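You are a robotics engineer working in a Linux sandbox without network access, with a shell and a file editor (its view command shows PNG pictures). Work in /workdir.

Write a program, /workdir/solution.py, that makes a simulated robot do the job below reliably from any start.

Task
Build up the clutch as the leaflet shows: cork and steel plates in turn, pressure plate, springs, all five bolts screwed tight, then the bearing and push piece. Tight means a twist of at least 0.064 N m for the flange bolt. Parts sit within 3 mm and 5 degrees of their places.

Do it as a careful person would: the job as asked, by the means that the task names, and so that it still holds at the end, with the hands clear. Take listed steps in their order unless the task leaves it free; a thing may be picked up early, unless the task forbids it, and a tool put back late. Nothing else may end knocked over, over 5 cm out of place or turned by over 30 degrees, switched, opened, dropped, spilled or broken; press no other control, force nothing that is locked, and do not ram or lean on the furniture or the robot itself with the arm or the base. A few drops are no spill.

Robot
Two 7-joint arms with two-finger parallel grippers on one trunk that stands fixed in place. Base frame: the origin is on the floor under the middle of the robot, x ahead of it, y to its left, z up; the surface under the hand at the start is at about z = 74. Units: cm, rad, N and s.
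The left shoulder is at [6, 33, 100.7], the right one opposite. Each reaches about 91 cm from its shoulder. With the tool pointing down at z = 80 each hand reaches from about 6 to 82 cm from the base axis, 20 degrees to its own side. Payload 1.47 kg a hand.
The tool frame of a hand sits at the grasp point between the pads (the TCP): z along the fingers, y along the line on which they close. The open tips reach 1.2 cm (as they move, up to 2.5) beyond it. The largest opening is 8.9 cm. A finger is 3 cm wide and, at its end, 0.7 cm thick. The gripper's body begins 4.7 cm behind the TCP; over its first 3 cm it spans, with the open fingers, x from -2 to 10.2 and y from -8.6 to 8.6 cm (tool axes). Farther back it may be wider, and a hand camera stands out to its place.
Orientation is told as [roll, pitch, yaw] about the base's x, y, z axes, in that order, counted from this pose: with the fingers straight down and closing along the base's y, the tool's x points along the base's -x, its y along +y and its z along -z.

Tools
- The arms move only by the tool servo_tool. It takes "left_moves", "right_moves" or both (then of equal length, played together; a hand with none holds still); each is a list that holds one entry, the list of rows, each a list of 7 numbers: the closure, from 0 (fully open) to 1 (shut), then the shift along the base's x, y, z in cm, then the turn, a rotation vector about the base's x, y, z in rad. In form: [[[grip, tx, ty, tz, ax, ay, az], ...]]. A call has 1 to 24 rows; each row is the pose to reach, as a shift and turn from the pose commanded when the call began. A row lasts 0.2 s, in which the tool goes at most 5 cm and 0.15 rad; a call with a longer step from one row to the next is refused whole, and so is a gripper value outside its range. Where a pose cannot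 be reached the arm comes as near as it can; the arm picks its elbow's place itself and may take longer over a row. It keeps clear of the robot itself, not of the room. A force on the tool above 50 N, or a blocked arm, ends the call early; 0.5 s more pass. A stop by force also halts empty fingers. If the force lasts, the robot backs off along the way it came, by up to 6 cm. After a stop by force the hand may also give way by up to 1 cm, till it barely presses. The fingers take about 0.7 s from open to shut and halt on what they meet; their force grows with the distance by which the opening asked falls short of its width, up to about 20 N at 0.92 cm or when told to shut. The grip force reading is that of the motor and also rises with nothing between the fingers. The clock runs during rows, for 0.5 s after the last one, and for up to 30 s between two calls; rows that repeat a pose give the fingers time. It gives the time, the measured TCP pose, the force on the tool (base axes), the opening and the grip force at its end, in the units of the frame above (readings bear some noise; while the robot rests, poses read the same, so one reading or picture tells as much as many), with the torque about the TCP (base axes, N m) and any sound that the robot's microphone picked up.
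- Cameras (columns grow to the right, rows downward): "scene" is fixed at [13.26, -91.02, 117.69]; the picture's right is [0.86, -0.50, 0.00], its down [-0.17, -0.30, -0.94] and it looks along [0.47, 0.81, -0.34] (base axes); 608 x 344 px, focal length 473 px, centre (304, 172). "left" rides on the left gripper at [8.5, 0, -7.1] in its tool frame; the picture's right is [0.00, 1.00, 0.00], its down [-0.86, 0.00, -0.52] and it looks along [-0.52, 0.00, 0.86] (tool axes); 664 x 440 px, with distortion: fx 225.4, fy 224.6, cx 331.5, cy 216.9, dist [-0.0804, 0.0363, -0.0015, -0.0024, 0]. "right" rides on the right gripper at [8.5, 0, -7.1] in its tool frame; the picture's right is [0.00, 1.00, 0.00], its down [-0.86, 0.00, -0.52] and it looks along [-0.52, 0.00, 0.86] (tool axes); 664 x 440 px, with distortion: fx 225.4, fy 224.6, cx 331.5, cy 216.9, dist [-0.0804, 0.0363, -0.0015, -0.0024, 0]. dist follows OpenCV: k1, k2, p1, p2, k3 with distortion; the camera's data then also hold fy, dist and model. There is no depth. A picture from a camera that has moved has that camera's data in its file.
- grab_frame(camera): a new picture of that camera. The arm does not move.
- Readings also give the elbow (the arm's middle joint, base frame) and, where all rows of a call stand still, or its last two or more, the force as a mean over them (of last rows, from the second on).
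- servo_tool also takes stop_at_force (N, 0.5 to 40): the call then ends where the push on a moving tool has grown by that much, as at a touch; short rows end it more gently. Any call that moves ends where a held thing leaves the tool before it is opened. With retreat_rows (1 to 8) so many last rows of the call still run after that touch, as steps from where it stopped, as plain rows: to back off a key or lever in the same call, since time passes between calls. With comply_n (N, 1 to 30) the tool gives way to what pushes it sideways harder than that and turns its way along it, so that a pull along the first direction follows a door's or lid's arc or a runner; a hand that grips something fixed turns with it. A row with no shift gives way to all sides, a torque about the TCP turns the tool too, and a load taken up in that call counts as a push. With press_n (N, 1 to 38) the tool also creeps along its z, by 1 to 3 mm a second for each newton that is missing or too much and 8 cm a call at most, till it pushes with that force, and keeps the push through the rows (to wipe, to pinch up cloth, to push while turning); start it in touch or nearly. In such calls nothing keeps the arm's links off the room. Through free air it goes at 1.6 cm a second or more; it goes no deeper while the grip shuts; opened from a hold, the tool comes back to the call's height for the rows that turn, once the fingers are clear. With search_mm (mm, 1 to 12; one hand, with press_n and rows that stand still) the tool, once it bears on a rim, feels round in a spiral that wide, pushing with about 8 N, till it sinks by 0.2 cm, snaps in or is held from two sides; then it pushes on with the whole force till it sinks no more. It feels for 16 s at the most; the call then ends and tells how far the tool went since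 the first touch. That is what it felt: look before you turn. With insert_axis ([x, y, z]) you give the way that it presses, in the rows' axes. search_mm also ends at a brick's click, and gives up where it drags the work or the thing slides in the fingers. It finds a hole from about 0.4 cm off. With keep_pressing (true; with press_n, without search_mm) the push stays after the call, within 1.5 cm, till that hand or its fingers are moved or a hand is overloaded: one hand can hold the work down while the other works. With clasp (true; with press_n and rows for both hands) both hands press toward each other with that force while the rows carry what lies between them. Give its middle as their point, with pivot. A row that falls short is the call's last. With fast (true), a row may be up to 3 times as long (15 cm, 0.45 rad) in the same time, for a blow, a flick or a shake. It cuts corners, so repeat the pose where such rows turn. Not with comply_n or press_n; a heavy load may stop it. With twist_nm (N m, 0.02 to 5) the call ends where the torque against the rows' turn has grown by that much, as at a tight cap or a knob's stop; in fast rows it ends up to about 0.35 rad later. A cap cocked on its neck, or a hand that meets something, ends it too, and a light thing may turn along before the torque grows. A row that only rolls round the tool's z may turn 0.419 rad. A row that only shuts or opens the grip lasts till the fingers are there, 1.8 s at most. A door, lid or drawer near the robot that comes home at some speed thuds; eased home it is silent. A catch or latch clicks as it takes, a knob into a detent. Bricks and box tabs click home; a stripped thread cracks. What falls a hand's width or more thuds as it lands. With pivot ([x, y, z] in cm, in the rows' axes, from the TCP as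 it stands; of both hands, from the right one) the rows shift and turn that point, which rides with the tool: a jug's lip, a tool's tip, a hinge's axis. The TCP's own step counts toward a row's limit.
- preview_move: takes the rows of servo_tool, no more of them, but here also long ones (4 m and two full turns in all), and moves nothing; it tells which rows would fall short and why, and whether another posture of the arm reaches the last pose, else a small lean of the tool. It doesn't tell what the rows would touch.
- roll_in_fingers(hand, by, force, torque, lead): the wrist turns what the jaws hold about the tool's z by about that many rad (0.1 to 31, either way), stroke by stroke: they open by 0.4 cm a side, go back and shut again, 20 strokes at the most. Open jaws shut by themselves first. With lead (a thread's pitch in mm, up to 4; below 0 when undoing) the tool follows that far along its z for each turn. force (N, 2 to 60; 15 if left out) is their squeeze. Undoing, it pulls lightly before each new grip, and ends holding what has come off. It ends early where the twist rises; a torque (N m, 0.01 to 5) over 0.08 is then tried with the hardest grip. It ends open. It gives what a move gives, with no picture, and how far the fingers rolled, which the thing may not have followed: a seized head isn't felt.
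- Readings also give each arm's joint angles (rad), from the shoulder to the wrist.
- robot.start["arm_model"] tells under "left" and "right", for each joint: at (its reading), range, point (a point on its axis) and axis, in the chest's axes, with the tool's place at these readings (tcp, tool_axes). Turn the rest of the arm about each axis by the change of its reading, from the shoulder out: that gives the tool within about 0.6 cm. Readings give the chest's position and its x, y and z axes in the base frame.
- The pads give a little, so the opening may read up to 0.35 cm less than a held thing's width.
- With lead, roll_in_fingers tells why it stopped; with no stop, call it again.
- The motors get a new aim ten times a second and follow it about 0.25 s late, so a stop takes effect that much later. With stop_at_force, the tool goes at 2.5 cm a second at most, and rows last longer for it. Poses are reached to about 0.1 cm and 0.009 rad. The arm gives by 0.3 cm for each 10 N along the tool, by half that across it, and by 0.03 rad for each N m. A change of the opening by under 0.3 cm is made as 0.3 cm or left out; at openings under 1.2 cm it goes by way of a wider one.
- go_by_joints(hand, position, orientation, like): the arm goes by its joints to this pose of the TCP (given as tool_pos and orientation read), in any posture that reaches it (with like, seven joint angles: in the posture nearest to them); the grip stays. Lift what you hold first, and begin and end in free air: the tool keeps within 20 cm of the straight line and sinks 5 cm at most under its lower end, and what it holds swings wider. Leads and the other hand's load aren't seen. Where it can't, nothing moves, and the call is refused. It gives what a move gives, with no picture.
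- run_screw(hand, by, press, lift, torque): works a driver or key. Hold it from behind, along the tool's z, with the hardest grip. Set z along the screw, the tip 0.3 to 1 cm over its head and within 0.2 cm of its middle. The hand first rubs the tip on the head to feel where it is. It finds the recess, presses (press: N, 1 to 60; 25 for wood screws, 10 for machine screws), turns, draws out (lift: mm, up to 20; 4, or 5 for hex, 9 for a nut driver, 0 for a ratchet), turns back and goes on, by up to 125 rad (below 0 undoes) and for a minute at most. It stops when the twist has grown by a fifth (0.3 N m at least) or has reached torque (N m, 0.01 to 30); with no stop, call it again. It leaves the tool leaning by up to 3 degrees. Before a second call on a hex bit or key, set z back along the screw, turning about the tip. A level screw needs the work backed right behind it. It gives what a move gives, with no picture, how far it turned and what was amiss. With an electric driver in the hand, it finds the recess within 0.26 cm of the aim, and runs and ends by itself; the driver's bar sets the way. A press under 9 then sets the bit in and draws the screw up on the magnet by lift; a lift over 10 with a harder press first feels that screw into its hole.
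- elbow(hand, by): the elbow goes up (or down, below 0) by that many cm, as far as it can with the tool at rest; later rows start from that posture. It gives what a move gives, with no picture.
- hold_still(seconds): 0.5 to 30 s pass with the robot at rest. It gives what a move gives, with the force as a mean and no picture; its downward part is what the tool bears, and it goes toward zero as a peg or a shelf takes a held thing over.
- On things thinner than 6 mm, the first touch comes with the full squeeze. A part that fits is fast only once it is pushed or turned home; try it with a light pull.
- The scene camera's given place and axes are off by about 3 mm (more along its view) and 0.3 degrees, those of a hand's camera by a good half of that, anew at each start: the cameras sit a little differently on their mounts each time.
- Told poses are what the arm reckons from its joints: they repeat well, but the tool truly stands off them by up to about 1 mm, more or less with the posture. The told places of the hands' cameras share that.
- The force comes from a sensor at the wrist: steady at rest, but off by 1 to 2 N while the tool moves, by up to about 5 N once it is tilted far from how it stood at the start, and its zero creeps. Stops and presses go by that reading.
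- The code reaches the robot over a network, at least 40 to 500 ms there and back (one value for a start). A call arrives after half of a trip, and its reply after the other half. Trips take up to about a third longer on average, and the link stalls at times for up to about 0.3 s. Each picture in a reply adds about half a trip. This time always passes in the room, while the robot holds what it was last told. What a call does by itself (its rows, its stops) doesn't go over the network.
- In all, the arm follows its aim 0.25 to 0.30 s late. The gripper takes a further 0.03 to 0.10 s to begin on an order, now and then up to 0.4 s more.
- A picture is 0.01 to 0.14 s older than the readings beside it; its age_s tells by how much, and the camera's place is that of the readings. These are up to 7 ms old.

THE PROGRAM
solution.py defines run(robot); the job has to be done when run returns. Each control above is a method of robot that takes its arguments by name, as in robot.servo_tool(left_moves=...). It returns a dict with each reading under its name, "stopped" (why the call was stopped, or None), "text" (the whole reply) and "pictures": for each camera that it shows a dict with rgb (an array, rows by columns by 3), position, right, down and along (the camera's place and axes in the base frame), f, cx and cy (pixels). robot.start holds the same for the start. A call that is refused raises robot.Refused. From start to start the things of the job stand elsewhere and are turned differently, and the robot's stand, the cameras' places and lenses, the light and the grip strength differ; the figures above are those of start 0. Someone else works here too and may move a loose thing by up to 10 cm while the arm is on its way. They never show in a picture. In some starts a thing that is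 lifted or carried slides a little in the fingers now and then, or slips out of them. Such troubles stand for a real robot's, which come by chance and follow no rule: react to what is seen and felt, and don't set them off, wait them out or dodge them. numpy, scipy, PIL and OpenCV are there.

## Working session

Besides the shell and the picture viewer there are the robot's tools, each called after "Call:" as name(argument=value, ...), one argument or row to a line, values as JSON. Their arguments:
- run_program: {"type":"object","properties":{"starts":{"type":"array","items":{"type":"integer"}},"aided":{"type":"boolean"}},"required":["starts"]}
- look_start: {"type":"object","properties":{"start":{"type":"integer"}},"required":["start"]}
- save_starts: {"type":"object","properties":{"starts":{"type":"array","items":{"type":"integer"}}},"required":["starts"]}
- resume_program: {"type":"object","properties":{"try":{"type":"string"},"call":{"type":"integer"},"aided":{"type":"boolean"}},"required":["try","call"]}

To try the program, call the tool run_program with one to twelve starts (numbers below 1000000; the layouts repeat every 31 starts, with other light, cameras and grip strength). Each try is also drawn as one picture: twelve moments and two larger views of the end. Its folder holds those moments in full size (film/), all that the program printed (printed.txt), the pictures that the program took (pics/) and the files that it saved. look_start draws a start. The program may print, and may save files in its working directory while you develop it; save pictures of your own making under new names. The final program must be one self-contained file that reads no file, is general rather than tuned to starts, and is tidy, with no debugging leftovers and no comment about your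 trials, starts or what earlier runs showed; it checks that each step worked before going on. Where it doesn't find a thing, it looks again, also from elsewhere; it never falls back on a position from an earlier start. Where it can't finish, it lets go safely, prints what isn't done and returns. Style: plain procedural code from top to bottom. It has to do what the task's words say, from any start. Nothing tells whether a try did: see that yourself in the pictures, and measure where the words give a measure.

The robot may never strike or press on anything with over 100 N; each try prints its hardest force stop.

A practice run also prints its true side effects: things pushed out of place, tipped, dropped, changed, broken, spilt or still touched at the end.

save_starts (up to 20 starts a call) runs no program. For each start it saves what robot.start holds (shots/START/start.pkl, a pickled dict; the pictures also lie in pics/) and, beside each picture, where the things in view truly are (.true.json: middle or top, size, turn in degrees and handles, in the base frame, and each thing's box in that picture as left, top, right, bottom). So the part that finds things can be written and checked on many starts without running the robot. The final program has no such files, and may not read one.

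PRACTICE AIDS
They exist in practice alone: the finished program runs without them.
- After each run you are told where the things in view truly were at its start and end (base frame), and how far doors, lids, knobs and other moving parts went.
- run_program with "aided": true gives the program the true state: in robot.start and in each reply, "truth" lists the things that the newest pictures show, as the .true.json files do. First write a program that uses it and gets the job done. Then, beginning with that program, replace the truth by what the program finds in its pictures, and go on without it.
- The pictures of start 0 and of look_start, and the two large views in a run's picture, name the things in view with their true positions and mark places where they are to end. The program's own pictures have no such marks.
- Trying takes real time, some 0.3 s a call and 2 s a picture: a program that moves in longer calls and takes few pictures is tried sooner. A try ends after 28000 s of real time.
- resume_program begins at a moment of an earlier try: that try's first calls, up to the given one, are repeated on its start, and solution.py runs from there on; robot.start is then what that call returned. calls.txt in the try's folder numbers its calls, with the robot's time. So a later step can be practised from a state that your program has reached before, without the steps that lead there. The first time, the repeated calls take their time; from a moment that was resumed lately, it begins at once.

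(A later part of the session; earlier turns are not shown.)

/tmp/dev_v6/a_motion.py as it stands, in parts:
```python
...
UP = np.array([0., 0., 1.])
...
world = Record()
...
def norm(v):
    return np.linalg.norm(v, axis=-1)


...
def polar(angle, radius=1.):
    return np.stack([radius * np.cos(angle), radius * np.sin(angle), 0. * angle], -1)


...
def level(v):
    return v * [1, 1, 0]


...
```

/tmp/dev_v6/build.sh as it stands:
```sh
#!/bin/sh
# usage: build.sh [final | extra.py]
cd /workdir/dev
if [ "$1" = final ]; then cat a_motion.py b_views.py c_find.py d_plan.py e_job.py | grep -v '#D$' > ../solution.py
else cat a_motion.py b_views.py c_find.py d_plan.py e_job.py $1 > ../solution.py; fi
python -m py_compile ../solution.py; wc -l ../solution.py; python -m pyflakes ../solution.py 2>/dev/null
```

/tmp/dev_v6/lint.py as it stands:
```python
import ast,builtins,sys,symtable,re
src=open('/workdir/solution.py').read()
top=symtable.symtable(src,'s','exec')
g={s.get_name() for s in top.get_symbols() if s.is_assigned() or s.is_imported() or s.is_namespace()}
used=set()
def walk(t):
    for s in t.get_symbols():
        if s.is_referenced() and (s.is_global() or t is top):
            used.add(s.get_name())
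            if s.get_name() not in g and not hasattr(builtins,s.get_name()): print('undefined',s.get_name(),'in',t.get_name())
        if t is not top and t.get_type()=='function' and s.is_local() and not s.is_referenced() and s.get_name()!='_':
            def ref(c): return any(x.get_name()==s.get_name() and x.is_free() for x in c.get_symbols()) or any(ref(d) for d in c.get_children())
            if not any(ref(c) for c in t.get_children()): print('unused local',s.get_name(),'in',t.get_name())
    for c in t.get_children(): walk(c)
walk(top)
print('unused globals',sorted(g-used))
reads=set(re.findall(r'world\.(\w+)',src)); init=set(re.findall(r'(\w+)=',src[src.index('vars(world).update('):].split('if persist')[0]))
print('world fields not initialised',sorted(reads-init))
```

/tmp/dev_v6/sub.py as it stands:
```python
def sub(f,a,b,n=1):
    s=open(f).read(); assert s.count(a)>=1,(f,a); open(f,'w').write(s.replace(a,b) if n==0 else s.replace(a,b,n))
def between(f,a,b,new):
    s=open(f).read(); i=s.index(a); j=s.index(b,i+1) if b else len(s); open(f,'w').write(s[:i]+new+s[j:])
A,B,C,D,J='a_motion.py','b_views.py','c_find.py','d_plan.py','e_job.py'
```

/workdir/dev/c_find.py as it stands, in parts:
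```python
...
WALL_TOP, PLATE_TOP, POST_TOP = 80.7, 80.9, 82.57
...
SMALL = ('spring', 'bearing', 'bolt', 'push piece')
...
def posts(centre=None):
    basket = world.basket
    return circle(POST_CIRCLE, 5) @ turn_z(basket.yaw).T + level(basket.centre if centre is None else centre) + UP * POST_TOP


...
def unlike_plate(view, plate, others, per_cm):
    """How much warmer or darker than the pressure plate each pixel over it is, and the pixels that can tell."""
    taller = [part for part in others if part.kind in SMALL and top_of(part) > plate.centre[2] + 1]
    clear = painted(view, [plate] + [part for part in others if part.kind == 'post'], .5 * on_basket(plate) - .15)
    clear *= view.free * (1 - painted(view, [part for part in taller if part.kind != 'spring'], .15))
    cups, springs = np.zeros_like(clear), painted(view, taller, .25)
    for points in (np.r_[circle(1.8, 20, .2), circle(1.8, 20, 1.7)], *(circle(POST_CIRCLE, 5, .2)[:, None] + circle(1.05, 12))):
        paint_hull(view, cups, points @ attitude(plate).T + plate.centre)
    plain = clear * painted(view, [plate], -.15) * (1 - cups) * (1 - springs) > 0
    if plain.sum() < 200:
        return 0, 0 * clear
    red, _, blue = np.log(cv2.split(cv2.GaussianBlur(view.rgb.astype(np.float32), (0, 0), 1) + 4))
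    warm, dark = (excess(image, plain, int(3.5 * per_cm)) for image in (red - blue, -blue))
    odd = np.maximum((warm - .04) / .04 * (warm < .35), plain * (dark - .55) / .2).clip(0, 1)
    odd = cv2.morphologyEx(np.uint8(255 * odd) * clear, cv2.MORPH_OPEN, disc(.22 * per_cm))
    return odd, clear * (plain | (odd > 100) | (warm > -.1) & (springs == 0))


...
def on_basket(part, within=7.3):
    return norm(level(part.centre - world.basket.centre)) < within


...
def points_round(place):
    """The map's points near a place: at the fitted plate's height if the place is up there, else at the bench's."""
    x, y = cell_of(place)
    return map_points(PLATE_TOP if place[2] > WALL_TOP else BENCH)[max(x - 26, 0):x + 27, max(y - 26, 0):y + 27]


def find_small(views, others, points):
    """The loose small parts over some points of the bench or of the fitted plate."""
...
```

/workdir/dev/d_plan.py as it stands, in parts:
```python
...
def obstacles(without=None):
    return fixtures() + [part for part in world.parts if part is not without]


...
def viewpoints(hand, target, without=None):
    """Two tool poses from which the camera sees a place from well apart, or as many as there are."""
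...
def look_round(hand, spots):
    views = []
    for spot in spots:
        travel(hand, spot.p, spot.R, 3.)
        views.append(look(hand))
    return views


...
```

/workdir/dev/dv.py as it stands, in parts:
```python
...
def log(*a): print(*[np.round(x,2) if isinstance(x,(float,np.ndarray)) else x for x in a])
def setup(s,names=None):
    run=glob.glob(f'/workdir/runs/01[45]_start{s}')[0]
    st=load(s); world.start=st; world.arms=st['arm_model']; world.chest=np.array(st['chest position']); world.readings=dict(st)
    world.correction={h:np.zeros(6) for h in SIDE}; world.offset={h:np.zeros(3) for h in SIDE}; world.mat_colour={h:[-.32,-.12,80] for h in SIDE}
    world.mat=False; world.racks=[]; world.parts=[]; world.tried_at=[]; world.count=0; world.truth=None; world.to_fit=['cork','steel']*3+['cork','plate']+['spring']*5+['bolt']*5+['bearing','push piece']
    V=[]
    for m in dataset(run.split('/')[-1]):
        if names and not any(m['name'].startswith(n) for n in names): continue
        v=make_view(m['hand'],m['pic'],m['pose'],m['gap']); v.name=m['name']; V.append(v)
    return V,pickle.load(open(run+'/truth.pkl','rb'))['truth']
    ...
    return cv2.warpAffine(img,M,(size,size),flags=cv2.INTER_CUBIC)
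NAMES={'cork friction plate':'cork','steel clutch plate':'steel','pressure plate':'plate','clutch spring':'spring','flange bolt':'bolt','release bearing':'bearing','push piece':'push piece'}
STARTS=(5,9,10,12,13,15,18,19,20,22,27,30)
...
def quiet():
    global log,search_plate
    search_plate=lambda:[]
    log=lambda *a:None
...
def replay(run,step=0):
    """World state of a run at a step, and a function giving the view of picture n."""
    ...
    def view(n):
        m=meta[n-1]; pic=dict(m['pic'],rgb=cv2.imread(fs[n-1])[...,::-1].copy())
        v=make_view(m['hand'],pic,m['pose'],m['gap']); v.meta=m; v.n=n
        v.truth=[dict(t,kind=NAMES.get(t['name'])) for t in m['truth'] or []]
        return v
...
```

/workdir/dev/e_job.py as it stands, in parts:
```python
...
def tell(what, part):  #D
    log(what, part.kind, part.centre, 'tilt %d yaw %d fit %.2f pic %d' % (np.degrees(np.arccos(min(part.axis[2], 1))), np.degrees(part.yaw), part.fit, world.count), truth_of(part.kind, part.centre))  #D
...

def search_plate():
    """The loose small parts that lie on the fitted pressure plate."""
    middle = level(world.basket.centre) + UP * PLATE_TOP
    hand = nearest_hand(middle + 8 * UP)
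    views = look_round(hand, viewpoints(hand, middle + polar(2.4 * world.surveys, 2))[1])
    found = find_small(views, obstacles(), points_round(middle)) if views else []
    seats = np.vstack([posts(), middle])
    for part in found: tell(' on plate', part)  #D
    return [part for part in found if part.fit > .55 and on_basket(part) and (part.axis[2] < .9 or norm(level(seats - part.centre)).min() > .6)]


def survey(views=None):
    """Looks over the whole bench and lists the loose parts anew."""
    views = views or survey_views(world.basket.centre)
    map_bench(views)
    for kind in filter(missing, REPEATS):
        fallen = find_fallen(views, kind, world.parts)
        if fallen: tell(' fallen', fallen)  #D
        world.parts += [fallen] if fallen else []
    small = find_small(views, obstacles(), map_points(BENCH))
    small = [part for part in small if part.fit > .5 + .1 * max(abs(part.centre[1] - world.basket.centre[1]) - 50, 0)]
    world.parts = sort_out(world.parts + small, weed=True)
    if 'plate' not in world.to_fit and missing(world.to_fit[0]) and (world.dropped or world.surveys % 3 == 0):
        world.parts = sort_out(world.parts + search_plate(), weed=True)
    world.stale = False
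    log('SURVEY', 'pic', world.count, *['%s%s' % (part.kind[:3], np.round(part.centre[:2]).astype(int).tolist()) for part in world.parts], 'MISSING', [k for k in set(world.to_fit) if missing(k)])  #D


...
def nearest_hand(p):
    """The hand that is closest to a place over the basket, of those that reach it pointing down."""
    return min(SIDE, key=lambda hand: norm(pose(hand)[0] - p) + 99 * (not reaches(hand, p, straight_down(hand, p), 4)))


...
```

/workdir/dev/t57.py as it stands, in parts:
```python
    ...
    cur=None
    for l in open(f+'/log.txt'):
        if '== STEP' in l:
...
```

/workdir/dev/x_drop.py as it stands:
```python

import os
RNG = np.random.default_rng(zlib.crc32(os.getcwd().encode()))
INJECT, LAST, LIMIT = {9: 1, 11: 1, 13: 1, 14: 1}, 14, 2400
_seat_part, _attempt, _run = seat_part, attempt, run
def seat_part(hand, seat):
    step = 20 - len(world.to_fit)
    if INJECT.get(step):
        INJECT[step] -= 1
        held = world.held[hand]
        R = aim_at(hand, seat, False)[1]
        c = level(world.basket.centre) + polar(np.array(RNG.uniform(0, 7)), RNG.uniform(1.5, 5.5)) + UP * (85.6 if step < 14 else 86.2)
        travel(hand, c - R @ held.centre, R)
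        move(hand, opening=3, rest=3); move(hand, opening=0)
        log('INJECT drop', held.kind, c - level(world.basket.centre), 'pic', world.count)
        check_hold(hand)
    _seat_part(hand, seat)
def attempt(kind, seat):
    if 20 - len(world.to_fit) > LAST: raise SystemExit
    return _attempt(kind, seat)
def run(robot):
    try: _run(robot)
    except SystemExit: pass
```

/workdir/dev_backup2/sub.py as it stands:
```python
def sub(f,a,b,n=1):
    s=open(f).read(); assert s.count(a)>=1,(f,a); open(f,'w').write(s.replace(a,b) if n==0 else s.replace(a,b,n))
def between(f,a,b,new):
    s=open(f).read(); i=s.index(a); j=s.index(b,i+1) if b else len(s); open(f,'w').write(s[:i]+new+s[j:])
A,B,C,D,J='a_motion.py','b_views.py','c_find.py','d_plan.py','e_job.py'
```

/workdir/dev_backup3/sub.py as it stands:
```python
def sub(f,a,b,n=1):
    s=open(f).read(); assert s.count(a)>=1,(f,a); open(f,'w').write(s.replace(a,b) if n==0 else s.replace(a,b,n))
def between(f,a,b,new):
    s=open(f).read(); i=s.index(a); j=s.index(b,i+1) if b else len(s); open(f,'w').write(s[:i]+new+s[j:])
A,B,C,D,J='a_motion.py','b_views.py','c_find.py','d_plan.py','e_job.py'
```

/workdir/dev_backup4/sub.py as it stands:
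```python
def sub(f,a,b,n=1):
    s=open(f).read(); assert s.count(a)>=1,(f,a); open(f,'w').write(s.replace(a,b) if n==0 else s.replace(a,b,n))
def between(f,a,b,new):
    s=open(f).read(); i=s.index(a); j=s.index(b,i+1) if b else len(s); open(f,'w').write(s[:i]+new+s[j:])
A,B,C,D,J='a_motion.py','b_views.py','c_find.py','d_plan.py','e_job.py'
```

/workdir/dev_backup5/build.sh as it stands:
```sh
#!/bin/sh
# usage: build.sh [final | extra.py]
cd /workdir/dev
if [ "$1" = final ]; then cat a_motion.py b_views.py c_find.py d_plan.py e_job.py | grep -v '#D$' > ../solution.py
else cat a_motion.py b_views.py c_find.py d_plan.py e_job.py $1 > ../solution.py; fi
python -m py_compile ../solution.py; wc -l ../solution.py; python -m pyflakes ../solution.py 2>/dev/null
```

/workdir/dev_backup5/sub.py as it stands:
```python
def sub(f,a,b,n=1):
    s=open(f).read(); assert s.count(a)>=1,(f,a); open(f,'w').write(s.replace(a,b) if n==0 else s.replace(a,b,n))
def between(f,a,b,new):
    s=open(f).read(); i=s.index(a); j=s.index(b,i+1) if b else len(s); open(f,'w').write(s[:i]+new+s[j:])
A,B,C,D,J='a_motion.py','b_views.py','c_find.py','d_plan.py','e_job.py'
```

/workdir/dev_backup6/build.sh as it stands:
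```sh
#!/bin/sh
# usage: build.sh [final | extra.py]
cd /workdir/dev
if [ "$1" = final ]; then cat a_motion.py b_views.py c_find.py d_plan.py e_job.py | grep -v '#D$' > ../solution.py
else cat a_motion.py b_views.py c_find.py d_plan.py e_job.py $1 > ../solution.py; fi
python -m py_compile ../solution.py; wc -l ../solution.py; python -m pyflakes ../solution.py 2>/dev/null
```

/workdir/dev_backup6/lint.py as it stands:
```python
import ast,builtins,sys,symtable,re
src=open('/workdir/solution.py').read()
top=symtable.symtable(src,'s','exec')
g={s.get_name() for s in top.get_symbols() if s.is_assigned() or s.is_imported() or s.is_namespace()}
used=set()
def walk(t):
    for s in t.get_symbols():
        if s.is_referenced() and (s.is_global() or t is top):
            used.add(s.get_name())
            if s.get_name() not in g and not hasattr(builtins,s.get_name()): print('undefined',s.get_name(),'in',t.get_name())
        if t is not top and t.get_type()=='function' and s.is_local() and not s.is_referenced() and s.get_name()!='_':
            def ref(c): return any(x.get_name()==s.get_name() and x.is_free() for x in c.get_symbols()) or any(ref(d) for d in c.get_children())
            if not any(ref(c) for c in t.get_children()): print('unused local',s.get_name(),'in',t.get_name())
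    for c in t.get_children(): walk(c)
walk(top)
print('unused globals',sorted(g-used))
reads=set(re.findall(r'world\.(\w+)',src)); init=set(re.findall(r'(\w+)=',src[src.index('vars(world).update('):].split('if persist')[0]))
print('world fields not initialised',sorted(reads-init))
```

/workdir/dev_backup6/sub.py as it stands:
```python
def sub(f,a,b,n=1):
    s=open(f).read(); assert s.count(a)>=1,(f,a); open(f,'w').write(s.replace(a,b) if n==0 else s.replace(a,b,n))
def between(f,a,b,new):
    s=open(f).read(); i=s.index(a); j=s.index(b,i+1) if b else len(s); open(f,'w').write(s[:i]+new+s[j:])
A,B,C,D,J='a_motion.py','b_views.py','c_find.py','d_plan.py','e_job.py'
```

View /workdir/view/a.png

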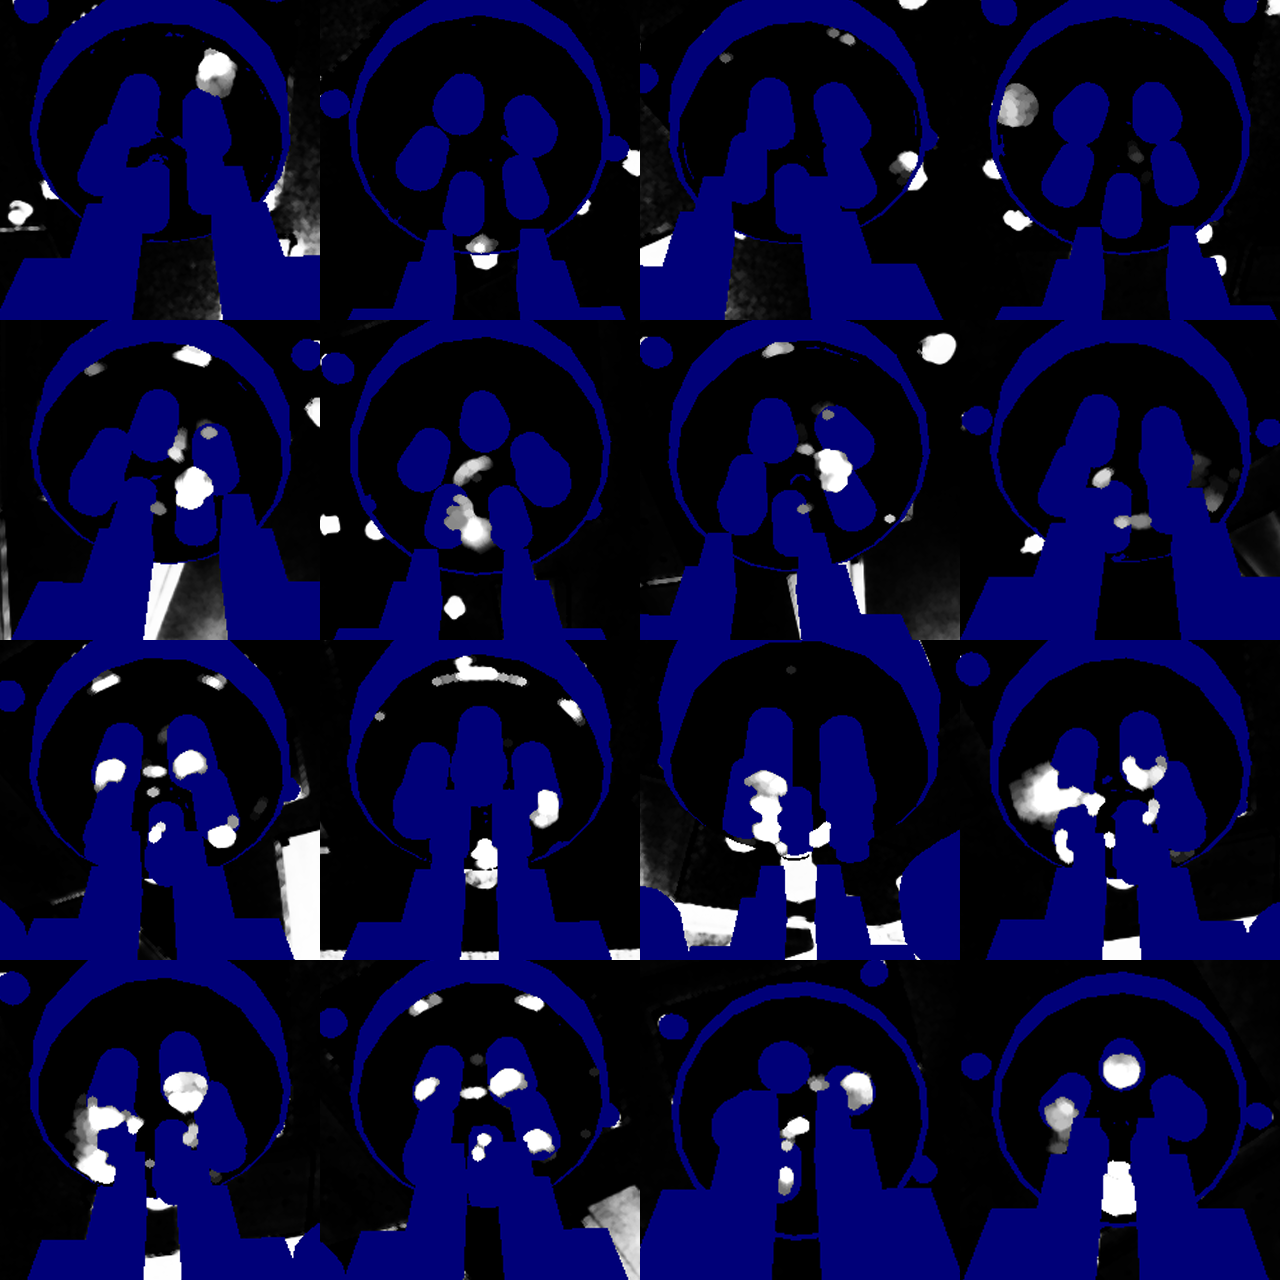

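```bash
cd /workdir/dev; export OMP_NUM_THREADS=1; cat > t59.py <<'EOF'
from dv import *
import sys
_log=log
for folder in sorted(glob.glob('/workdir/runs/'+sys.argv[1])):
    run=folder.split('/')[-1]; step=0; done=set(); last=None
    for l in open(folder+'/log.txt'):
        if '== STEP' in l: step=int(l.split()[3]); last=None
        if 'on plate' in l:
            n=int(l.split('pic')[1].split()[0])
            if n in done: continue
            done.add(n); view=replay(run,step); world.parts=[]; mid=level(world.basket.centre)+UP*PLATE_TOP
            V=[view(n-1),view(n)]
            T=[t for t in V[0].truth+V[1].truth if t['kind'] in SMALL and t['centre'][2]>80.5 and norm(level(posts()-t['centre'])).min()>.3]
            for W in (V,)+((V+last,) if last and step>12 else ()):
                F=find_small(W,obstacles(),points_round(mid))
                print(run,step,n,len(W),'T',{(t['kind'][:3],*(np.array(t['centre'])-level(mid)).round(1).tolist(),t['tilt']) for t in T},'F',['%s%s t%d f%.2f'%(p.kind[:3],(p.centre-level(mid)).round(1).tolist(),np.degrees(np.arccos(p.axis[2])),p.fit) for p in F if on_basket(p)])
            last=V
EOF
python t59.py '025*'; python t59.py '023*'
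```

```text
025_start69 9 113 2 T {('spr', -3.7, 0.3, 81.6, 90)} F ['spr[-3.9, 0.2, 81.6] t89 f0.82']
025_start69 11 151 2 T {('spr', 2.3, -5.5, 82.4, 15)} F ['spr[2.2, -5.6, 82.4] t14 f0.90']
025_start69 13 202 2 T set() F ['pus[-2.9, -4.5, 81.6] t0 f0.49']
025_start69 13 222 2 T set() F ['bol[-2.8, -4.5, 82.0] t0 f0.52']
025_start69 13 222 4 T set() F ['bol[-2.9, -4.5, 82.0] t0 f0.57']
025_start69 14 292 2 T set() F ['bol[-2.9, -4.5, 82.0] t0 f0.65']
025_start72 9 117 2 T {('spr', 1.6, 3.7, 82.5, 0)} F ['spr[1.7, 3.8, 82.5] t0 f0.86']
025_start72 11 150 2 T {('spr', -1.0, -5.0, 82.5, 0)} F ['spr[-0.9, -4.9, 82.5] t0 f0.90']
025_start75 9 95 2 T {('spr', 5.2, -1.5, 81.6, 90)} F ['spr[5.2, -1.5, 81.5] t89 f0.85']
025_start75 11 128 2 T {('spr', 1.5, 4.1, 82.5, 0)} F ['spr[1.5, 4.3, 82.5] t0 f0.82', 'bol[2.5, 6.2, 85.2] t107 f0.57']
025_start75 14 204 2 T {('bol', -1.5, -1.0, 82.5, 12)} F ['bol[-1.5, -1.0, 83.6] t108 f0.58']
025_start75 14 224 2 T {('bol', -1.5, -1.0, 82.5, 12)} F ['pus[-1.8, -0.8, 81.6] t90 f0.57']
025_start75 14 224 4 T {('bol', -1.5, -1.0, 82.5, 12)} F ['bol[-1.6, -0.8, 83.5] t107 f0.59']
025_start75 14 244 2 T {('bol', -1.5, -1.0, 82.5, 12)} F ['pus[-1.2, -0.7, 82.6] t90 f0.60']
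025_start75 14 244 4 T {('bol', -1.5, -1.0, 82.5, 12)} F ['pus[-1.4, -0.7, 82.8] t90 f0.57']
025_start75 14 264 2 T {('bol', -1.5, -1.0, 82.5, 12)} F ['bol[-0.9, -1.2, 83.7] t108 f0.59']
025_start75 14 264 4 T {('bol', -1.5, -1.0, 82.5, 12)} F ['pus[-1.2, -0.9, 83.1] t90 f0.54']
025_start77 9 94 2 T {('spr', -3.7, -0.8, 82.5, 0)} F ['spr[-3.7, -0.6, 82.5] t0 f0.86']
025_start77 11 127 2 T {('spr', -0.7, 2.5, 82.4, 125)} F ['spr[-0.7, 2.6, 82.5] t50 f0.85', 'bol[-0.0, 0.9, 82.3] t108 f0.46']
023_start32 8 92 2 T set() F []
023_start32 17 199 2 T set() F ['pus[-0.1, 0.9, 82.1] t91 f0.53']
023_start32 17 216 2 T set() F ['pus[-0.8, 0.7, 82.4] t89 f0.58']
023_start32 17 216 4 T set() F ['pus[-0.3, 0.8, 82.0] t90 f0.56']
023_start32 17 233 2 T set() F ['pus[-0.5, 0.9, 82.5] t179 f0.68']
023_start32 17 233 4 T set() F ['pus[-0.5, 1.0, 82.5] t179 f0.62']
023_start32 17 249 2 T set() F ['bol[-1.6, 2.3, 85.6] t107 f0.54']
023_start32 17 249 4 T set() F ['pus[-0.4, 0.8, 82.1] t91 f0.54']
023_start32 17 265 2 T set() F ['pus[0.1, 1.3, 82.5] t89 f0.67']
023_start32 17 265 4 T set() F ['pus[-0.5, 0.6, 82.1] t90 f0.54']
023_start32 17 281 2 T set() F []
023_start32 17 281 4 T set() F ['pus[-0.3, 0.3, 83.5] t92 f0.47']
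023_start32 19 310 2 T {('bea', 0.1, -0.1, 82.3, 0)} F []
023_start36 19 323 2 T {('bea', 0.1, -0.1, 82.3, 0)} F ['pus[2.3, -0.8, 82.8] t0 f0.48']
023_start43 17 128 2 T set() F ['pus[-0.4, 0.7, 82.9] t178 f0.63', 'bol[6.2, 1.9, 81.9] t107 f0.55']
023_start43 17 162 2 T set() F []
023_start43 17 162 4 T set() F []
```

```bash
cd /workdir/dev; export OMP_NUM_THREADS=1; python - <<'EOF'
from sub import *
sub(C,"(warm - .04) / .04 * (warm < .35)","(warm - .028) / .03 * (warm < .35)")
EOF
python t59.py '025*' | grep -v "T {('spr"; python t59.py '023*' | cut -c1-150;  python t59.py '025*' | grep "T {('spr" | cut -c1-180
```

```text
025_start69 13 202 2 T set() F ['bol[-2.9, -4.4, 82.0] t0 f0.76']
025_start69 13 222 2 T set() F ['bol[-2.9, -4.4, 82.0] t0 f0.76']
025_start69 13 222 4 T set() F ['bol[-2.9, -4.4, 82.0] t0 f0.78']
025_start69 14 292 2 T set() F ['bol[-2.9, -4.4, 82.0] t0 f0.80']
025_start75 14 204 2 T {('bol', -1.5, -1.0, 82.5, 12)} F ['pus[-1.2, -1.7, 82.8] t89 f0.59', 'pus[-0.7, 0.6, 82.2] t87 f0.48']
025_start75 14 224 2 T {('bol', -1.5, -1.0, 82.5, 12)} F ['bol[-1.7, -1.0, 82.3] t107 f0.81']
025_start75 14 224 4 T {('bol', -1.5, -1.0, 82.5, 12)} F ['pus[-1.3, -1.4, 82.6] t88 f0.61', 'pus[0.5, 1.5, 82.7] t90 f0.46']
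025_start75 14 244 2 T {('bol', -1.5, -1.0, 82.5, 12)} F ['pus[-1.2, -0.8, 83.1] t91 f0.61']
025_start75 14 244 4 T {('bol', -1.5, -1.0, 82.5, 12)} F ['bol[-1.4, -1.1, 82.8] t0 f0.60', 'bol[0.3, 1.3, 83.0] t108 f0.51']
025_start75 14 264 2 T {('bol', -1.5, -1.0, 82.5, 12)} F ['bol[-1.0, -1.2, 83.7] t107 f0.57']
025_start75 14 264 4 T {('bol', -1.5, -1.0, 82.5, 12)} F ['bol[-1.3, -1.3, 83.2] t105 f0.61']
023_start32 8 92 2 T set() F ['pus[-0.2, 0.9, 81.5] t0 f0.59']
023_start32 17 199 2 T set() F ['pus[-0.1, 0.8, 82.0] t91 f0.63']
023_start32 17 216 2 T set() F ['pus[-0.7, 0.4, 82.3] t90 f0.69', 'bol[4.3, -0.6, 85.1] t179 f0.51']
023_start32 17 216 4 T set() F ['pus[-0.4, 0.7, 82.0] t91 f0.64']
023_start32 17 233 2 T set() F ['pus[-0.4, 0.8, 82.5] t178 f0.70']
023_start32 17 233 4 T set() F ['pus[-0.5, 0.6, 82.2] t90 f0.68']
023_start32 17 249 2 T set() F ['pus[-0.4, 0.5, 82.0] t89 f0.56', 'pus[-1.4, 1.6, 85.7] t0 f0.64']
023_start32 17 249 4 T set() F ['pus[-0.4, 0.7, 82.1] t91 f0.63']
023_start32 17 265 2 T set() F ['pus[0.1, 1.2, 82.5] t89 f0.74']
023_start32 17 265 4 T set() F ['pus[-0.5, 0.6, 82.1] t90 f0.65']
023_start32 17 281 2 T set() F []
023_start32 17 281 4 T set() F ['pus[-0.3, 0.4, 83.4] t92 f0.58']
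023_start32 19 310 2 T {('bea', 0.1, -0.1, 82.3, 0)} F []
023_start36 19 323 2 T {('bea', 0.1, -0.1, 82.3, 0)} F ['pus[2.4, -1.0, 83.2] t0 f0.75']
023_start43 17 128 2 T set() F ['pus[-0.7, 0.3, 82.2] t89 f0.70', 'bol[6.2, 1.9, 81.9] t107 f0.55']
023_start43 17 162 2 T set() F []
023_start43 17 162 4 T set() F ['pus[-0.2, 0.9, 82.3] t92 f0.53']
025_start69 9 113 2 T {('spr', -3.7, 0.3, 81.6, 90)} F ['spr[-3.9, 0.2, 81.6] t89 f0.82']
025_start69 11 151 2 T {('spr', 2.3, -5.5, 82.4, 15)} F ['spr[2.2, -5.6, 82.4] t14 f0.90']
025_start72 9 117 2 T {('spr', 1.6, 3.7, 82.5, 0)} F ['spr[1.7, 3.8, 82.5] t0 f0.86']
025_start72 11 150 2 T {('spr', -1.0, -5.0, 82.5, 0)} F ['spr[-0.9, -4.9, 82.5] t0 f0.90', 'pus[1.7, -2.2, 82.5] t89 f0.47']
025_start75 9 95 2 T {('spr', 5.2, -1.5, 81.6, 90)} F ['spr[5.2, -1.5, 81.5] t89 f0.85', 'bol[-0.7, -2.3, 82.6] t108 f0.49']
025_start75 11 128 2 T {('spr', 1.5, 4.1, 82.5, 0)} F ['spr[1.5, 4.3, 82.5] t0 f0.82', 'pus[-0.7, 0.9, 82.7] t90 f0.66', 'bol[2.5, 6.2, 85.2] t107 f0.57']
025_start77 9 94 2 T {('spr', -3.7, -0.8, 82.5, 0)} F ['spr[-3.7, -0.6, 82.5] t0 f0.86', 'pus[-0.2, 0.6, 82.3] t0 f0.46']
025_start77 11 127 2 T {('spr', -0.7, 2.5, 82.4, 125)} F ['spr[-0.7, 2.6, 82.5] t50 f0.85', 'pus[-0.6, 1.0, 80.8] t0 f0.59']
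```

```bash
cd /workdir/dev; export OMP_NUM_THREADS=1; python - <<'EOF'
from sub import *
sub(C,"(warm - .028) / .03 * (warm < .35)","(warm - .028 - .035 * cups) / .03 * (warm < .35)")
between(J,"def search_plate():","def survey(views=None):",'''def search_plate(kind):
    """The loose small part of a kind that lies on the fitted pressure plate, as a list of one or none."""
    middle = level(world.basket.centre) + UP * PLATE_TOP
    hand = nearest_hand(middle + 8 * UP)
    views = look_round(hand, viewpoints(hand, middle + polar(2.4 * world.surveys, 2))[1])
    found = [part.rivals[kind] for part in (find_small(views, obstacles(), points_round(middle)) if views else []) if kind in part.rivals]
    seats = np.vstack([posts(), middle])
    for part in found: tell(' on plate', part)  #D
    loose = [part for part in found if part.fit > .5 and on_basket(part) and (part.axis[2] < .9 or norm(level(seats - part.centre)).min() > .6)]
    return sorted(loose, key=lambda part: part.fit)[-1:]


''')
sub(J,"world.parts + search_plate(), weed=True)","world.parts + search_plate(world.to_fit[0]), weed=True)")
EOF
sed -i 's/search_plate=lambda:\[\]/search_plate=lambda k:[]/' dv.py
python t59.py '025*' | grep -v "T {('spr"; python t59.py '023*' | cut -c1-150 | grep -v "F \[\]";  python t59.py '025*' | grep "T {('spr" | cut -c1-180; cat sv.py
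```

```text
025_start69 13 202 2 T set() F ['bol[-2.9, -4.4, 82.0] t0 f0.76']
025_start69 13 222 2 T set() F ['bol[-2.9, -4.4, 82.0] t0 f0.76']
025_start69 13 222 4 T set() F ['bol[-2.9, -4.4, 82.0] t0 f0.78']
025_start69 14 292 2 T set() F ['bol[-2.9, -4.4, 82.0] t0 f0.80']
025_start75 14 204 2 T {('bol', -1.5, -1.0, 82.5, 12)} F ['bol[-1.5, -1.1, 83.8] t108 f0.56', 'pus[-0.6, -3.2, 82.6] t90 f0.50']
025_start75 14 224 2 T {('bol', -1.5, -1.0, 82.5, 12)} F ['pus[-1.9, 0.0, 81.6] t90 f0.66']
025_start75 14 224 4 T {('bol', -1.5, -1.0, 82.5, 12)} F ['bol[-1.6, -0.9, 83.5] t107 f0.52']
025_start75 14 244 2 T {('bol', -1.5, -1.0, 82.5, 12)} F ['bol[-1.6, -1.4, 82.6] t0 f0.56']
025_start75 14 244 4 T {('bol', -1.5, -1.0, 82.5, 12)} F ['pus[-1.6, -1.3, 83.0] t178 f0.54']
025_start75 14 264 2 T {('bol', -1.5, -1.0, 82.5, 12)} F ['bol[-0.9, -1.3, 83.9] t108 f0.62']
025_start75 14 264 4 T {('bol', -1.5, -1.0, 82.5, 12)} F ['pus[-1.0, -2.1, 83.2] t89 f0.54']
023_start32 17 216 2 T set() F ['bol[4.3, -0.6, 85.1] t179 f0.51']
023_start32 17 233 2 T set() F ['pus[-0.5, 1.0, 82.4] t179 f0.56']
023_start32 17 233 4 T set() F ['bol[-0.8, 1.2, 82.3] t107 f0.49']
023_start32 17 249 2 T set() F ['bol[-1.9, 2.7, 85.6] t178 f0.54']
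023_start32 17 265 2 T set() F ['bol[-0.2, 0.6, 82.5] t107 f0.55']
023_start36 19 323 2 T {('bea', 0.1, -0.1, 82.3, 0)} F ['pus[2.7, -0.6, 84.6] t89 f0.50']
023_start43 17 128 2 T set() F ['bol[6.2, 1.9, 81.9] t107 f0.55']
025_start69 9 113 2 T {('spr', -3.7, 0.3, 81.6, 90)} F ['spr[-3.9, 0.2, 81.6] t89 f0.82']
025_start69 11 151 2 T {('spr', 2.3, -5.5, 82.4, 15)} F ['spr[2.2, -5.6, 82.4] t14 f0.90']
025_start72 9 117 2 T {('spr', 1.6, 3.7, 82.5, 0)} F ['spr[1.7, 3.8, 82.5] t0 f0.86']
025_start72 11 150 2 T {('spr', -1.0, -5.0, 82.5, 0)} F ['spr[-0.9, -4.9, 82.5] t0 f0.90']
025_start75 9 95 2 T {('spr', 5.2, -1.5, 81.6, 90)} F ['spr[5.2, -1.5, 81.5] t89 f0.85']
025_start75 11 128 2 T {('spr', 1.5, 4.1, 82.5, 0)} F ['spr[1.5, 4.3, 82.5] t0 f0.82', 'bol[2.5, 6.2, 85.2] t107 f0.57']
025_start77 9 94 2 T {('spr', -3.7, -0.8, 82.5, 0)} F ['spr[-3.7, -0.6, 82.5] t0 f0.86']
025_start77 11 127 2 T {('spr', -0.7, 2.5, 82.4, 125)} F ['spr[-0.7, 2.6, 82.5] t50 f0.85']
from dv import *
import re
def surveys(pattern):
    out=[]
    for folder in sorted(glob.glob(f'/workdir/runs/{pattern}')):
        run=folder.split('/')[-1]; meta=pickle.load(open(folder+'/meta.pkl','rb'))
        steps=[(float(l.split()[0]),int(l.split()[3])) for l in open(folder+'/log.txt') if '== STEP' in l]
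        groups=[]
        for n,m in enumerate(meta,1):
            if m['name']=='survey_views':
                if groups and groups[-1][-1]==n-1 and len(groups[-1])<(12 if run<'024' else 16): groups[-1].append(n)
                else: groups.append([n])
        for g in groups:
            t=meta[g[0]-1]['time']; step=max([s for a,s in steps if a<=t+.5],default=0)
            if len(g)>5: out.append((run,step,g))
    return out
def load_survey(run,step,g):
    for k in ('mat','boards','to_fit'): vars(world).pop(k,None)
    view=replay(run,step); V=[view(n) for n in g]; T=[]
    world.to_fit=(['cork','steel']*3+['cork','plate']+['spring']*5+['bolt']*5+['bearing','push piece'])[step:]
    for v in V:
        for t in v.truth:
            if t['kind'] in SMALL and all(norm(np.array(t['centre'])-u['centre'])>.5 for u in T): T.append(t)
    return V,T
if __name__=='__main__':
    S=surveys('021*'); print(len(S)); print([(r[9:],s,g[0]) for r,s,g in S])
```

```bash
cd /workdir/dev; export OMP_NUM_THREADS=1; time python bench.py '02[45]*' 7 2>&1 | cut -c1-200
```

```text
24_65/0/1 11s bea e0.02 t0/0 f0.91
24_65/0/23 13s bea e0.01 t0/0 f0.92
24_65/4/60 11s bea e0.03 t0/0 f0.89
24_65/8/91 8s bea e0.02 t0/0 f0.91
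24_66/0/1 15s bea e0.12 t0/0 f0.59
24_66/8/55 10s bea e0.16 t0/0 f0.55
24_67/0/1 11s bea e0.21 t0/0 f0.88
24_67/8/52 8s bea e0.19 t0/0 f0.89
24_74/0/1 13s bea e0.13 t64/64 f0.88
24_74/8/52 9s bea e0.15 t63/64 f0.91
25_69/0/1 12s bea e0.17 t0/0 f0.90 | KIND pus[59.2 -9.3 75.2]
25_69/8/71 7s bea e0.18 t0/0 f0.91 | pus e0.35 t26/0 f0.70
25_69/11/134 9s MISS spr[58.7 -5.6 82.4] | bea e0.17 t0/0 f0.90 | SHORT spring
25_69/13/185 9s bea e0.19 t0/0 f0.89 | SHORT bolt
25_69/13/205 7s bea e0.19 t0/0 f0.90 | SHORT bolt
25_69/14/253 7s bea e0.18 t0/0 f0.90 | SHORT bolt
25_69/14/295 8s bea e0.19 t0/0 f0.90 | SHORT bolt
25_72/0/1 13s bea e0.18 t32/31 f0.89
25_72/6/52 9s bea e0.14 t0/0 f0.90
25_72/8/75 8s bea e0.17 t0/0 f0.89
25_72/11/133 8s MISS spr[55.6 -4.9 82.5] | bea e0.16 t0/0 f0.89 | SHORT spring
25_72/13/165 8s bea e0.17 t0/0 f0.89
25_72/13/184 8s bea e0.19 t0/0 f0.91
25_72/14/208 7s bea e0.18 t0/0 f0.90
25_75/0/1 14s spr e0.55 t0/0 f0.83 | bea e0.18 t89/90 f0.80
25_75/9/78 9s MISS spr[61.7 -16.4 81.6] | bea e0.19 t89/90 f0.80 | SHORT spring
25_75/11/111 9s MISS spr[58.0 -10.8 82.5] | spr e0.52 t0/0 f0.82 | bea e0.17 t89/90 f0.77 | SHORT spring
25_75/13/144 9s bea e0.16 t89/90 f0.80
25_75/14/187 10s bea e0.18 t89/90 f0.80 | SHORT bolt
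25_75/14/227 10s bea e0.13 t89/90 f0.80 | SHORT bolt
25_75/14/247 8s bea e0.15 t89/90 f0.81 | SHORT bolt
25_77/0/1 12s bea e0.18 t0/0 f0.89
25_77/8/52 9s bea e0.18 t0/0 f0.88 | KIND pus[82.0 -14.0 75.4] | KIND bol[63.0 -18.7 75.4]
25_77/9/77 8s MISS spr[57.8 -10.7 82.5] | bea e0.20 t0/0 f0.89 | SHORT spring
25_77/11/110 7s bea e0.20 t0/0 f0.89 | SHORT spring
25_77/13/146 7s bea e0.18 t0/0 f0.88
25_77/14/170 7s bea e0.18 t0/0 f0.89
real	3m5.876s
user	6m1.196s
sys	0m1.962s
```

```bash
cd /workdir/dev; sed -i 's/^INJECT, LAST, LIMIT = .*/INJECT, LAST, LIMIT = {14: 1, 16: 2, 18: 3, 19: 3}, 20, 4300/' x_drop.py; ./build.sh x_drop.py; python lint.py | grep -v "unused local"
```

```text
1990 ../solution.py
unused globals []
world fields not initialised ['count', 'meta', 'results', 'truth']
```

Call:
run_program(
  starts=[78,80,85,86],
  aided=true,
)

```text
start 78: the program ran to its end; ended at 4103 s after 1889 calls; force stops 0; side effects: none; picture: runs/026_start78/film.png
truly, at the start (base frame, cm): cork friction plate middle [50.5, 10.9, 75.5], turned -105.0 degrees; steel clutch plate middle [53.6, -35.1, 75.5], turned -95.0 degrees; cork friction plate middle [54.6, 26.4, 75.5], turned -79.0 degrees; steel clutch plate middle [49.1, -50.5, 75.5], turned -73.0 degrees; cork friction plate middle [66.0, 6.8, 75.5], turned -53.0 degrees; steel clutch plate middle [70.8, -53.0, 75.5], turned -35.0 degrees; cork friction plate middle [70.1, 22.3, 75.5], turned -27.0 degrees; pressure plate middle [72.7, -33.9, 75.6], turned -74.0 degrees; clutch spring middle [47.5, 18.5, 75.6], turned 60.0 degrees; clutch spring middle [61.2, 23.8, 75.6], turned 142.0 degrees; clutch spring middle [54.1, -34.5, 75.2], turned -107.0 degrees; clutch spring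 middle [72.8, 14.7, 75.6], turned 179.0 degrees; clutch spring middle [69.9, -17.7, 76.4], turned -78.0 degrees; release bearing middle [41.4, 10.8, 74.5], turned 63.0 degrees; push piece middle [57.0, -6.0, 75.2], turned -66.0 degrees; flange bolt middle [74.0, -7.0, 75.5], turned -90.0 degrees
truly, at the end (base frame, cm): cork friction plate middle [61.4, -15.0, 78.6], turned -180.0 degrees; cork friction plate middle [61.5, -15.0, 79.5], turned -45.0 degrees; cork friction plate middle [61.5, -15.0, 78.1], turned 45.0 degrees; cork friction plate middle [61.5, -15.0, 79.1], turned 180.0 degrees; pressure plate middle [61.5, -15.0, 80.7], turned -90.0 degrees; clutch spring middle [59.2, -13.3, 80.9], turned 29.0 degrees; clutch spring middle [62.3, -12.3, 80.9], turned 105.0 degrees; clutch spring middle [62.4, -17.8, 80.9], turned -156.0 degrees; clutch spring middle [59.2, -16.7, 80.9], turned -180.0 degrees; clutch spring middle [64.3, -15.0, 80.9], turned -44.0 degrees; release bearing middle [41.4, 10.8, 74.5], turned 63.0 degrees; push piece middle [57.0, -6.0, 75.2], turned -66.0 degrees; flange bolt middle [64.3, -15.0, 82.7], turned 98.0 degrees; flange bolt middle [59.2, -16.7, 82.7], turned -70.0 degrees; flange bolt middle [62.4, -12.3, 82.7], turned 95.0 degrees; flange bolt middle [59.2, -13.3, 82.7], turned 110.0 degrees
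Setback: the bolt slipped out
Setback: the bolt slipped out
Setback: the bolt is not where it was
Setback: the bolt is not where it was
Setback: the bolt slipped out
Setback: no bolt is to be seen
Setback: no bolt is to be seen
Setback: the bolt is not where it was
Setback: no bolt is to be seen
Setback: no bolt is to be seen
Setback: no bolt is to be seen
Setback: no bolt is to be seen
Setback: no bolt is to be seen
Setback: no bolt is to be seen
Setback: no bolt is to be seen
Setback: no bolt is to be seen
Setback: the bolt is not where it was
Setback: no bolt is to be seen
Setback: no bolt is to be seen
Setback: the bolt is not where it was
Setback: no bolt is to be seen
Setback: no bolt is to be seen
Setback: no bolt is to be seen
Setback: no bolt is to be seen
Setback: no bolt is to be seen
Not done: bolt, bearing, push piece

start 80: the program ran to its end; ended at 3875 s after 1816 calls; force stops 0; side effects: none; picture: runs/026_start80/film.png
truly, at the start (base frame, cm): cork friction plate middle [44.0, 5.3, 75.5], turned -76.0 degrees; steel clutch plate middle [48.1, -35.2, 75.5], turned -69.0 degrees; cork friction plate middle [40.1, 20.8, 75.5], turned -50.0 degrees; steel clutch plate middle [50.8, -51.0, 75.5], turned -47.0 degrees; cork friction plate middle [62.8, 5.9, 75.5], turned -37.0 degrees; steel clutch plate middle [76.6, -51.7, 75.5], turned -40.0 degrees; cork friction plate middle [62.5, 21.9, 75.5], turned -11.0 degrees; pressure plate middle [68.0, -34.3, 75.6], turned -78.0 degrees; clutch spring middle [80.5, 21.2, 75.6], turned 158.0 degrees; clutch spring middle [63.0, 7.4, 75.2], turned -89.0 degrees; clutch spring middle [44.9, 6.4, 75.7], turned -68.0 degrees; clutch spring middle [58.0, 12.7, 75.6], turned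 134.0 degrees; clutch spring middle [84.7, -52.7, 75.6], turned -20.0 degrees; release bearing middle [37.6, 10.4, 75.3], turned 63.0 degrees; push piece middle [47.3, -19.7, 75.2], turned 7.0 degrees; flange bolt middle [69.0, -7.0, 75.5], turned -90.0 degrees
truly, at the end (base frame, cm): cork friction plate middle [56.5, -15.0, 79.1], turned 0.0 degrees; cork friction plate middle [56.5, -15.1, 79.5], turned -90.0 degrees; cork friction plate middle [56.5, -15.0, 78.1], turned -90.0 degrees; cork friction plate middle [56.5, -15.0, 78.6], turned 0.0 degrees; pressure plate middle [56.5, -15.0, 80.7], turned -90.0 degrees; clutch spring middle [57.4, -12.3, 80.9], turned 118.0 degrees; clutch spring middle [57.4, -17.7, 80.9], turned 67.0 degrees; clutch spring middle [54.2, -16.7, 80.9], turned -99.0 degrees; clutch spring middle [59.4, -15.0, 80.9], turned 116.0 degrees; clutch spring middle [54.2, -13.3, 80.9], turned 4.0 degrees; release bearing middle [51.9, -16.4, 81.4], turned -117.0 degrees; push piece middle [47.3, -19.7, 75.2], turned 7.0 degrees; flange bolt middle [59.3, -15.0, 82.7], turned 97.0 degrees; flange bolt middle [57.4, -17.7, 82.7], turned 89.0 degrees; flange bolt middle [57.4, -12.3, 82.7], turned 169.0 degrees; flange bolt middle [54.2, -16.7, 82.7], turned -124.0 degrees
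Setback: the bolt slipped out
Setback: a place is out of reach
Setback: a place is out of reach
Setback: the bearing slipped out
Setback: no bearing is to be seen
Setback: no bearing is to be seen
Setback: no bearing is to be seen
Setback: no bearing is to be seen
Setback: no bearing is to be seen
Setback: no bearing is to be seen
Setback: no bearing is to be seen
Setback: no bearing is to be seen
Setback: no bearing is to be seen
Setback: no bearing is to be seen
Setback: no bearing is to be seen
Setback: no bearing is to be seen
Setback: no bearing is to be seen
Setback: no bearing is to be seen
Setback: no bearing is to be seen
Setback: no bearing is to be seen
Setback: the bearing is not where it was
Setback: no bearing is to be seen
Not done: bearing, push piece

start 85: the program ran to its end; ended at 4365 s after 1906 calls; force stops 0; side effects: none; picture: runs/026_start85/film.png
truly, at the start (base frame, cm): cork friction plate middle [50.2, 7.3, 75.5], turned -87.0 degrees; steel clutch plate middle [48.9, -35.5, 75.5], turned -73.0 degrees; cork friction plate middle [49.3, 23.3, 75.5], turned -61.0 degrees; steel clutch plate middle [50.7, -51.4, 75.5], turned -51.0 degrees; cork friction plate middle [71.5, 4.5, 75.5], turned -36.0 degrees; steel clutch plate middle [77.1, -49.8, 75.5], turned -8.0 degrees; cork friction plate middle [71.0, 20.5, 75.5], turned -10.0 degrees; pressure plate middle [71.5, -34.0, 75.6], turned -73.0 degrees; clutch spring middle [76.0, -22.1, 77.0], turned -11.0 degrees; clutch spring middle [71.4, -4.0, 75.5], turned 54.0 degrees; clutch spring middle [53.8, -29.2, 74.7], turned 91.0 degrees; clutch spring middle [52.1, -38.3, 77.1], turned -78.0 degrees; clutch spring middle [76.4, -8.6, 77.0], turned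 100.0 degrees; release bearing middle [69.6, 15.9, 76.2], turned 167.0 degrees; push piece middle [41.0, -14.1, 75.2], turned 17.0 degrees; flange bolt middle [69.0, -7.0, 75.5], turned -90.0 degrees
truly, at the end (base frame, cm): cork friction plate middle [56.5, -15.0, 78.1], turned -135.0 degrees; cork friction plate middle [56.5, -15.0, 79.1], turned -135.0 degrees; cork friction plate middle [56.5, -15.0, 78.6], turned -90.0 degrees; cork friction plate middle [56.5, -15.0, 79.5], turned 0.0 degrees; pressure plate middle [56.5, -15.0, 80.7], turned -90.0 degrees; clutch spring middle [54.2, -13.3, 80.9], turned 13.0 degrees; clutch spring middle [54.1, -16.7, 80.9], turned 157.0 degrees; clutch spring middle [57.4, -17.8, 80.9], turned -108.0 degrees; clutch spring middle [57.4, -12.3, 80.9], turned -77.0 degrees; clutch spring middle [59.3, -15.0, 80.9], turned 44.0 degrees; release bearing middle [56.5, -15.1, 82.3], turned 43.0 degrees; push piece middle [54.2, -9.5, 81.5], turned 62.0 degrees; flange bolt middle [54.2, -16.7, 82.7], turned -106.0 degrees; flange bolt middle [59.3, -15.0, 82.7], turned 98.0 degrees; flange bolt middle [57.4, -12.3, 82.7], turned 33.0 degrees; flange bolt middle [57.4, -17.7, 82.7], turned 151.0 degrees
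Setback: the bolt slipped out
Setback: the bolt slipped out
Setback: a place is out of reach
Setback: the bearing slipped out
Setback: the push piece slipped out
Setback: no push piece is to be seen
Setback: no push piece is to be seen
Setback: the push piece is not where it was
Setback: no push piece is to be seen
Setback: no push piece is to be seen
Setback: no push piece is to be seen
Setback: no push piece is to be seen
Setback: the grip on the push piece failed
Setback: the push piece is not where it was
Setback: no push piece is to be seen
Setback: no push piece is to be seen
Setback: the push piece is not where it was
Setback: the push piece is not where it was
Setback: the push piece is not where it was
Setback: no push piece is to be seen
Setback: no push piece is to be seen
Not done: push piece

start 86: the program ran to its end; ended at 3603 s after 1830 calls; force stops 0; side effects: none; picture: runs/026_start86/film.png
truly, at the start (base frame, cm): cork friction plate middle [50.3, 14.7, 75.5], turned -94.0 degrees; steel clutch plate middle [51.1, -24.6, 75.5], turned -88.0 degrees; cork friction plate middle [51.5, 30.6, 75.5], turned -68.0 degrees; steel clutch plate middle [48.7, -40.5, 75.5], turned -66.0 degrees; cork friction plate middle [71.5, 14.0, 75.5], turned -38.0 degrees; steel clutch plate middle [68.7, -41.8, 75.5], turned -37.0 degrees; cork friction plate middle [71.5, 30.0, 75.5], turned -12.0 degrees; pressure plate middle [71.5, -24.0, 75.6], turned -73.0 degrees; clutch spring middle [71.3, 32.4, 75.2], turned 91.0 degrees; clutch spring middle [44.4, 23.3, 75.6], turned 104.0 degrees; clutch spring middle [70.6, 14.3, 75.2], turned -151.0 degrees; clutch spring middle [55.6, -32.6, 75.6], turned 164.0 degrees; clutch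 spring middle [51.2, 15.7, 76.1], turned 157.0 degrees; release bearing middle [60.1, 9.4, 74.5], turned 94.0 degrees; push piece middle [77.0, -9.0, 75.4], turned -90.0 degrees; flange bolt middle [69.0, 3.0, 75.5], turned -90.0 degrees
truly, at the end (base frame, cm): cork friction plate middle [56.5, -5.0, 79.5], turned 180.0 degrees; cork friction plate middle [56.5, -5.0, 79.1], turned -135.0 degrees; cork friction plate middle [56.5, -5.0, 78.1], turned -90.0 degrees; cork friction plate middle [56.5, -5.1, 78.6], turned 45.0 degrees; pressure plate middle [56.5, -5.0, 80.7], turned -19.0 degrees; clutch spring middle [57.3, -2.3, 80.9], turned 87.0 degrees; clutch spring middle [54.1, -6.7, 80.9], turned 7.0 degrees; clutch spring middle [54.2, -3.3, 80.9], turned 108.0 degrees; release bearing middle [60.1, 9.4, 74.5], turned 94.0 degrees; push piece middle [42.5, 0.5, 74.8], turned 89.0 degrees; flange bolt middle [57.4, -2.3, 82.7], turned -6.0 degrees; flange bolt middle [54.2, -3.3, 82.7], turned 130.0 degrees; flange bolt middle [56.3, -5.2, 82.0], turned 17.0 degrees; flange bolt middle [66.1, 0.3, 74.9], turned -53.0 degrees; ribbed board middle [49.9, -32.6, 74.7], turned -99.0 degrees; ribbed board middle [50.9, 22.6, 74.7], turned -94.0 degrees
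Setback: the spring slipped out
Setback: the spring slipped out
Setback: the bolt slipped out
Setback: the bolt slipped out
Setback: the bolt slipped out
Setback: there is no room to grip the bolt
Setback: the grip on the bolt failed
Setback: the grip on the bolt failed
Setback: the bolt is not where it was
Setback: the bolt is not where it was
Setback: there is no room to grip the bolt
Setback: the grip on the bolt failed
Setback: the bolt is not where it was
Setback: there is no room to grip the bolt
Setback: there is no room to grip the bolt
Setback: the bolt is not where it was
Setback: the bolt is not where it was
Setback: there is no room to grip the bolt
Setback: the bolt is not where it was
Setback: the bolt is not where it was
Not done: bolt, bolt, bearing, push piece
```

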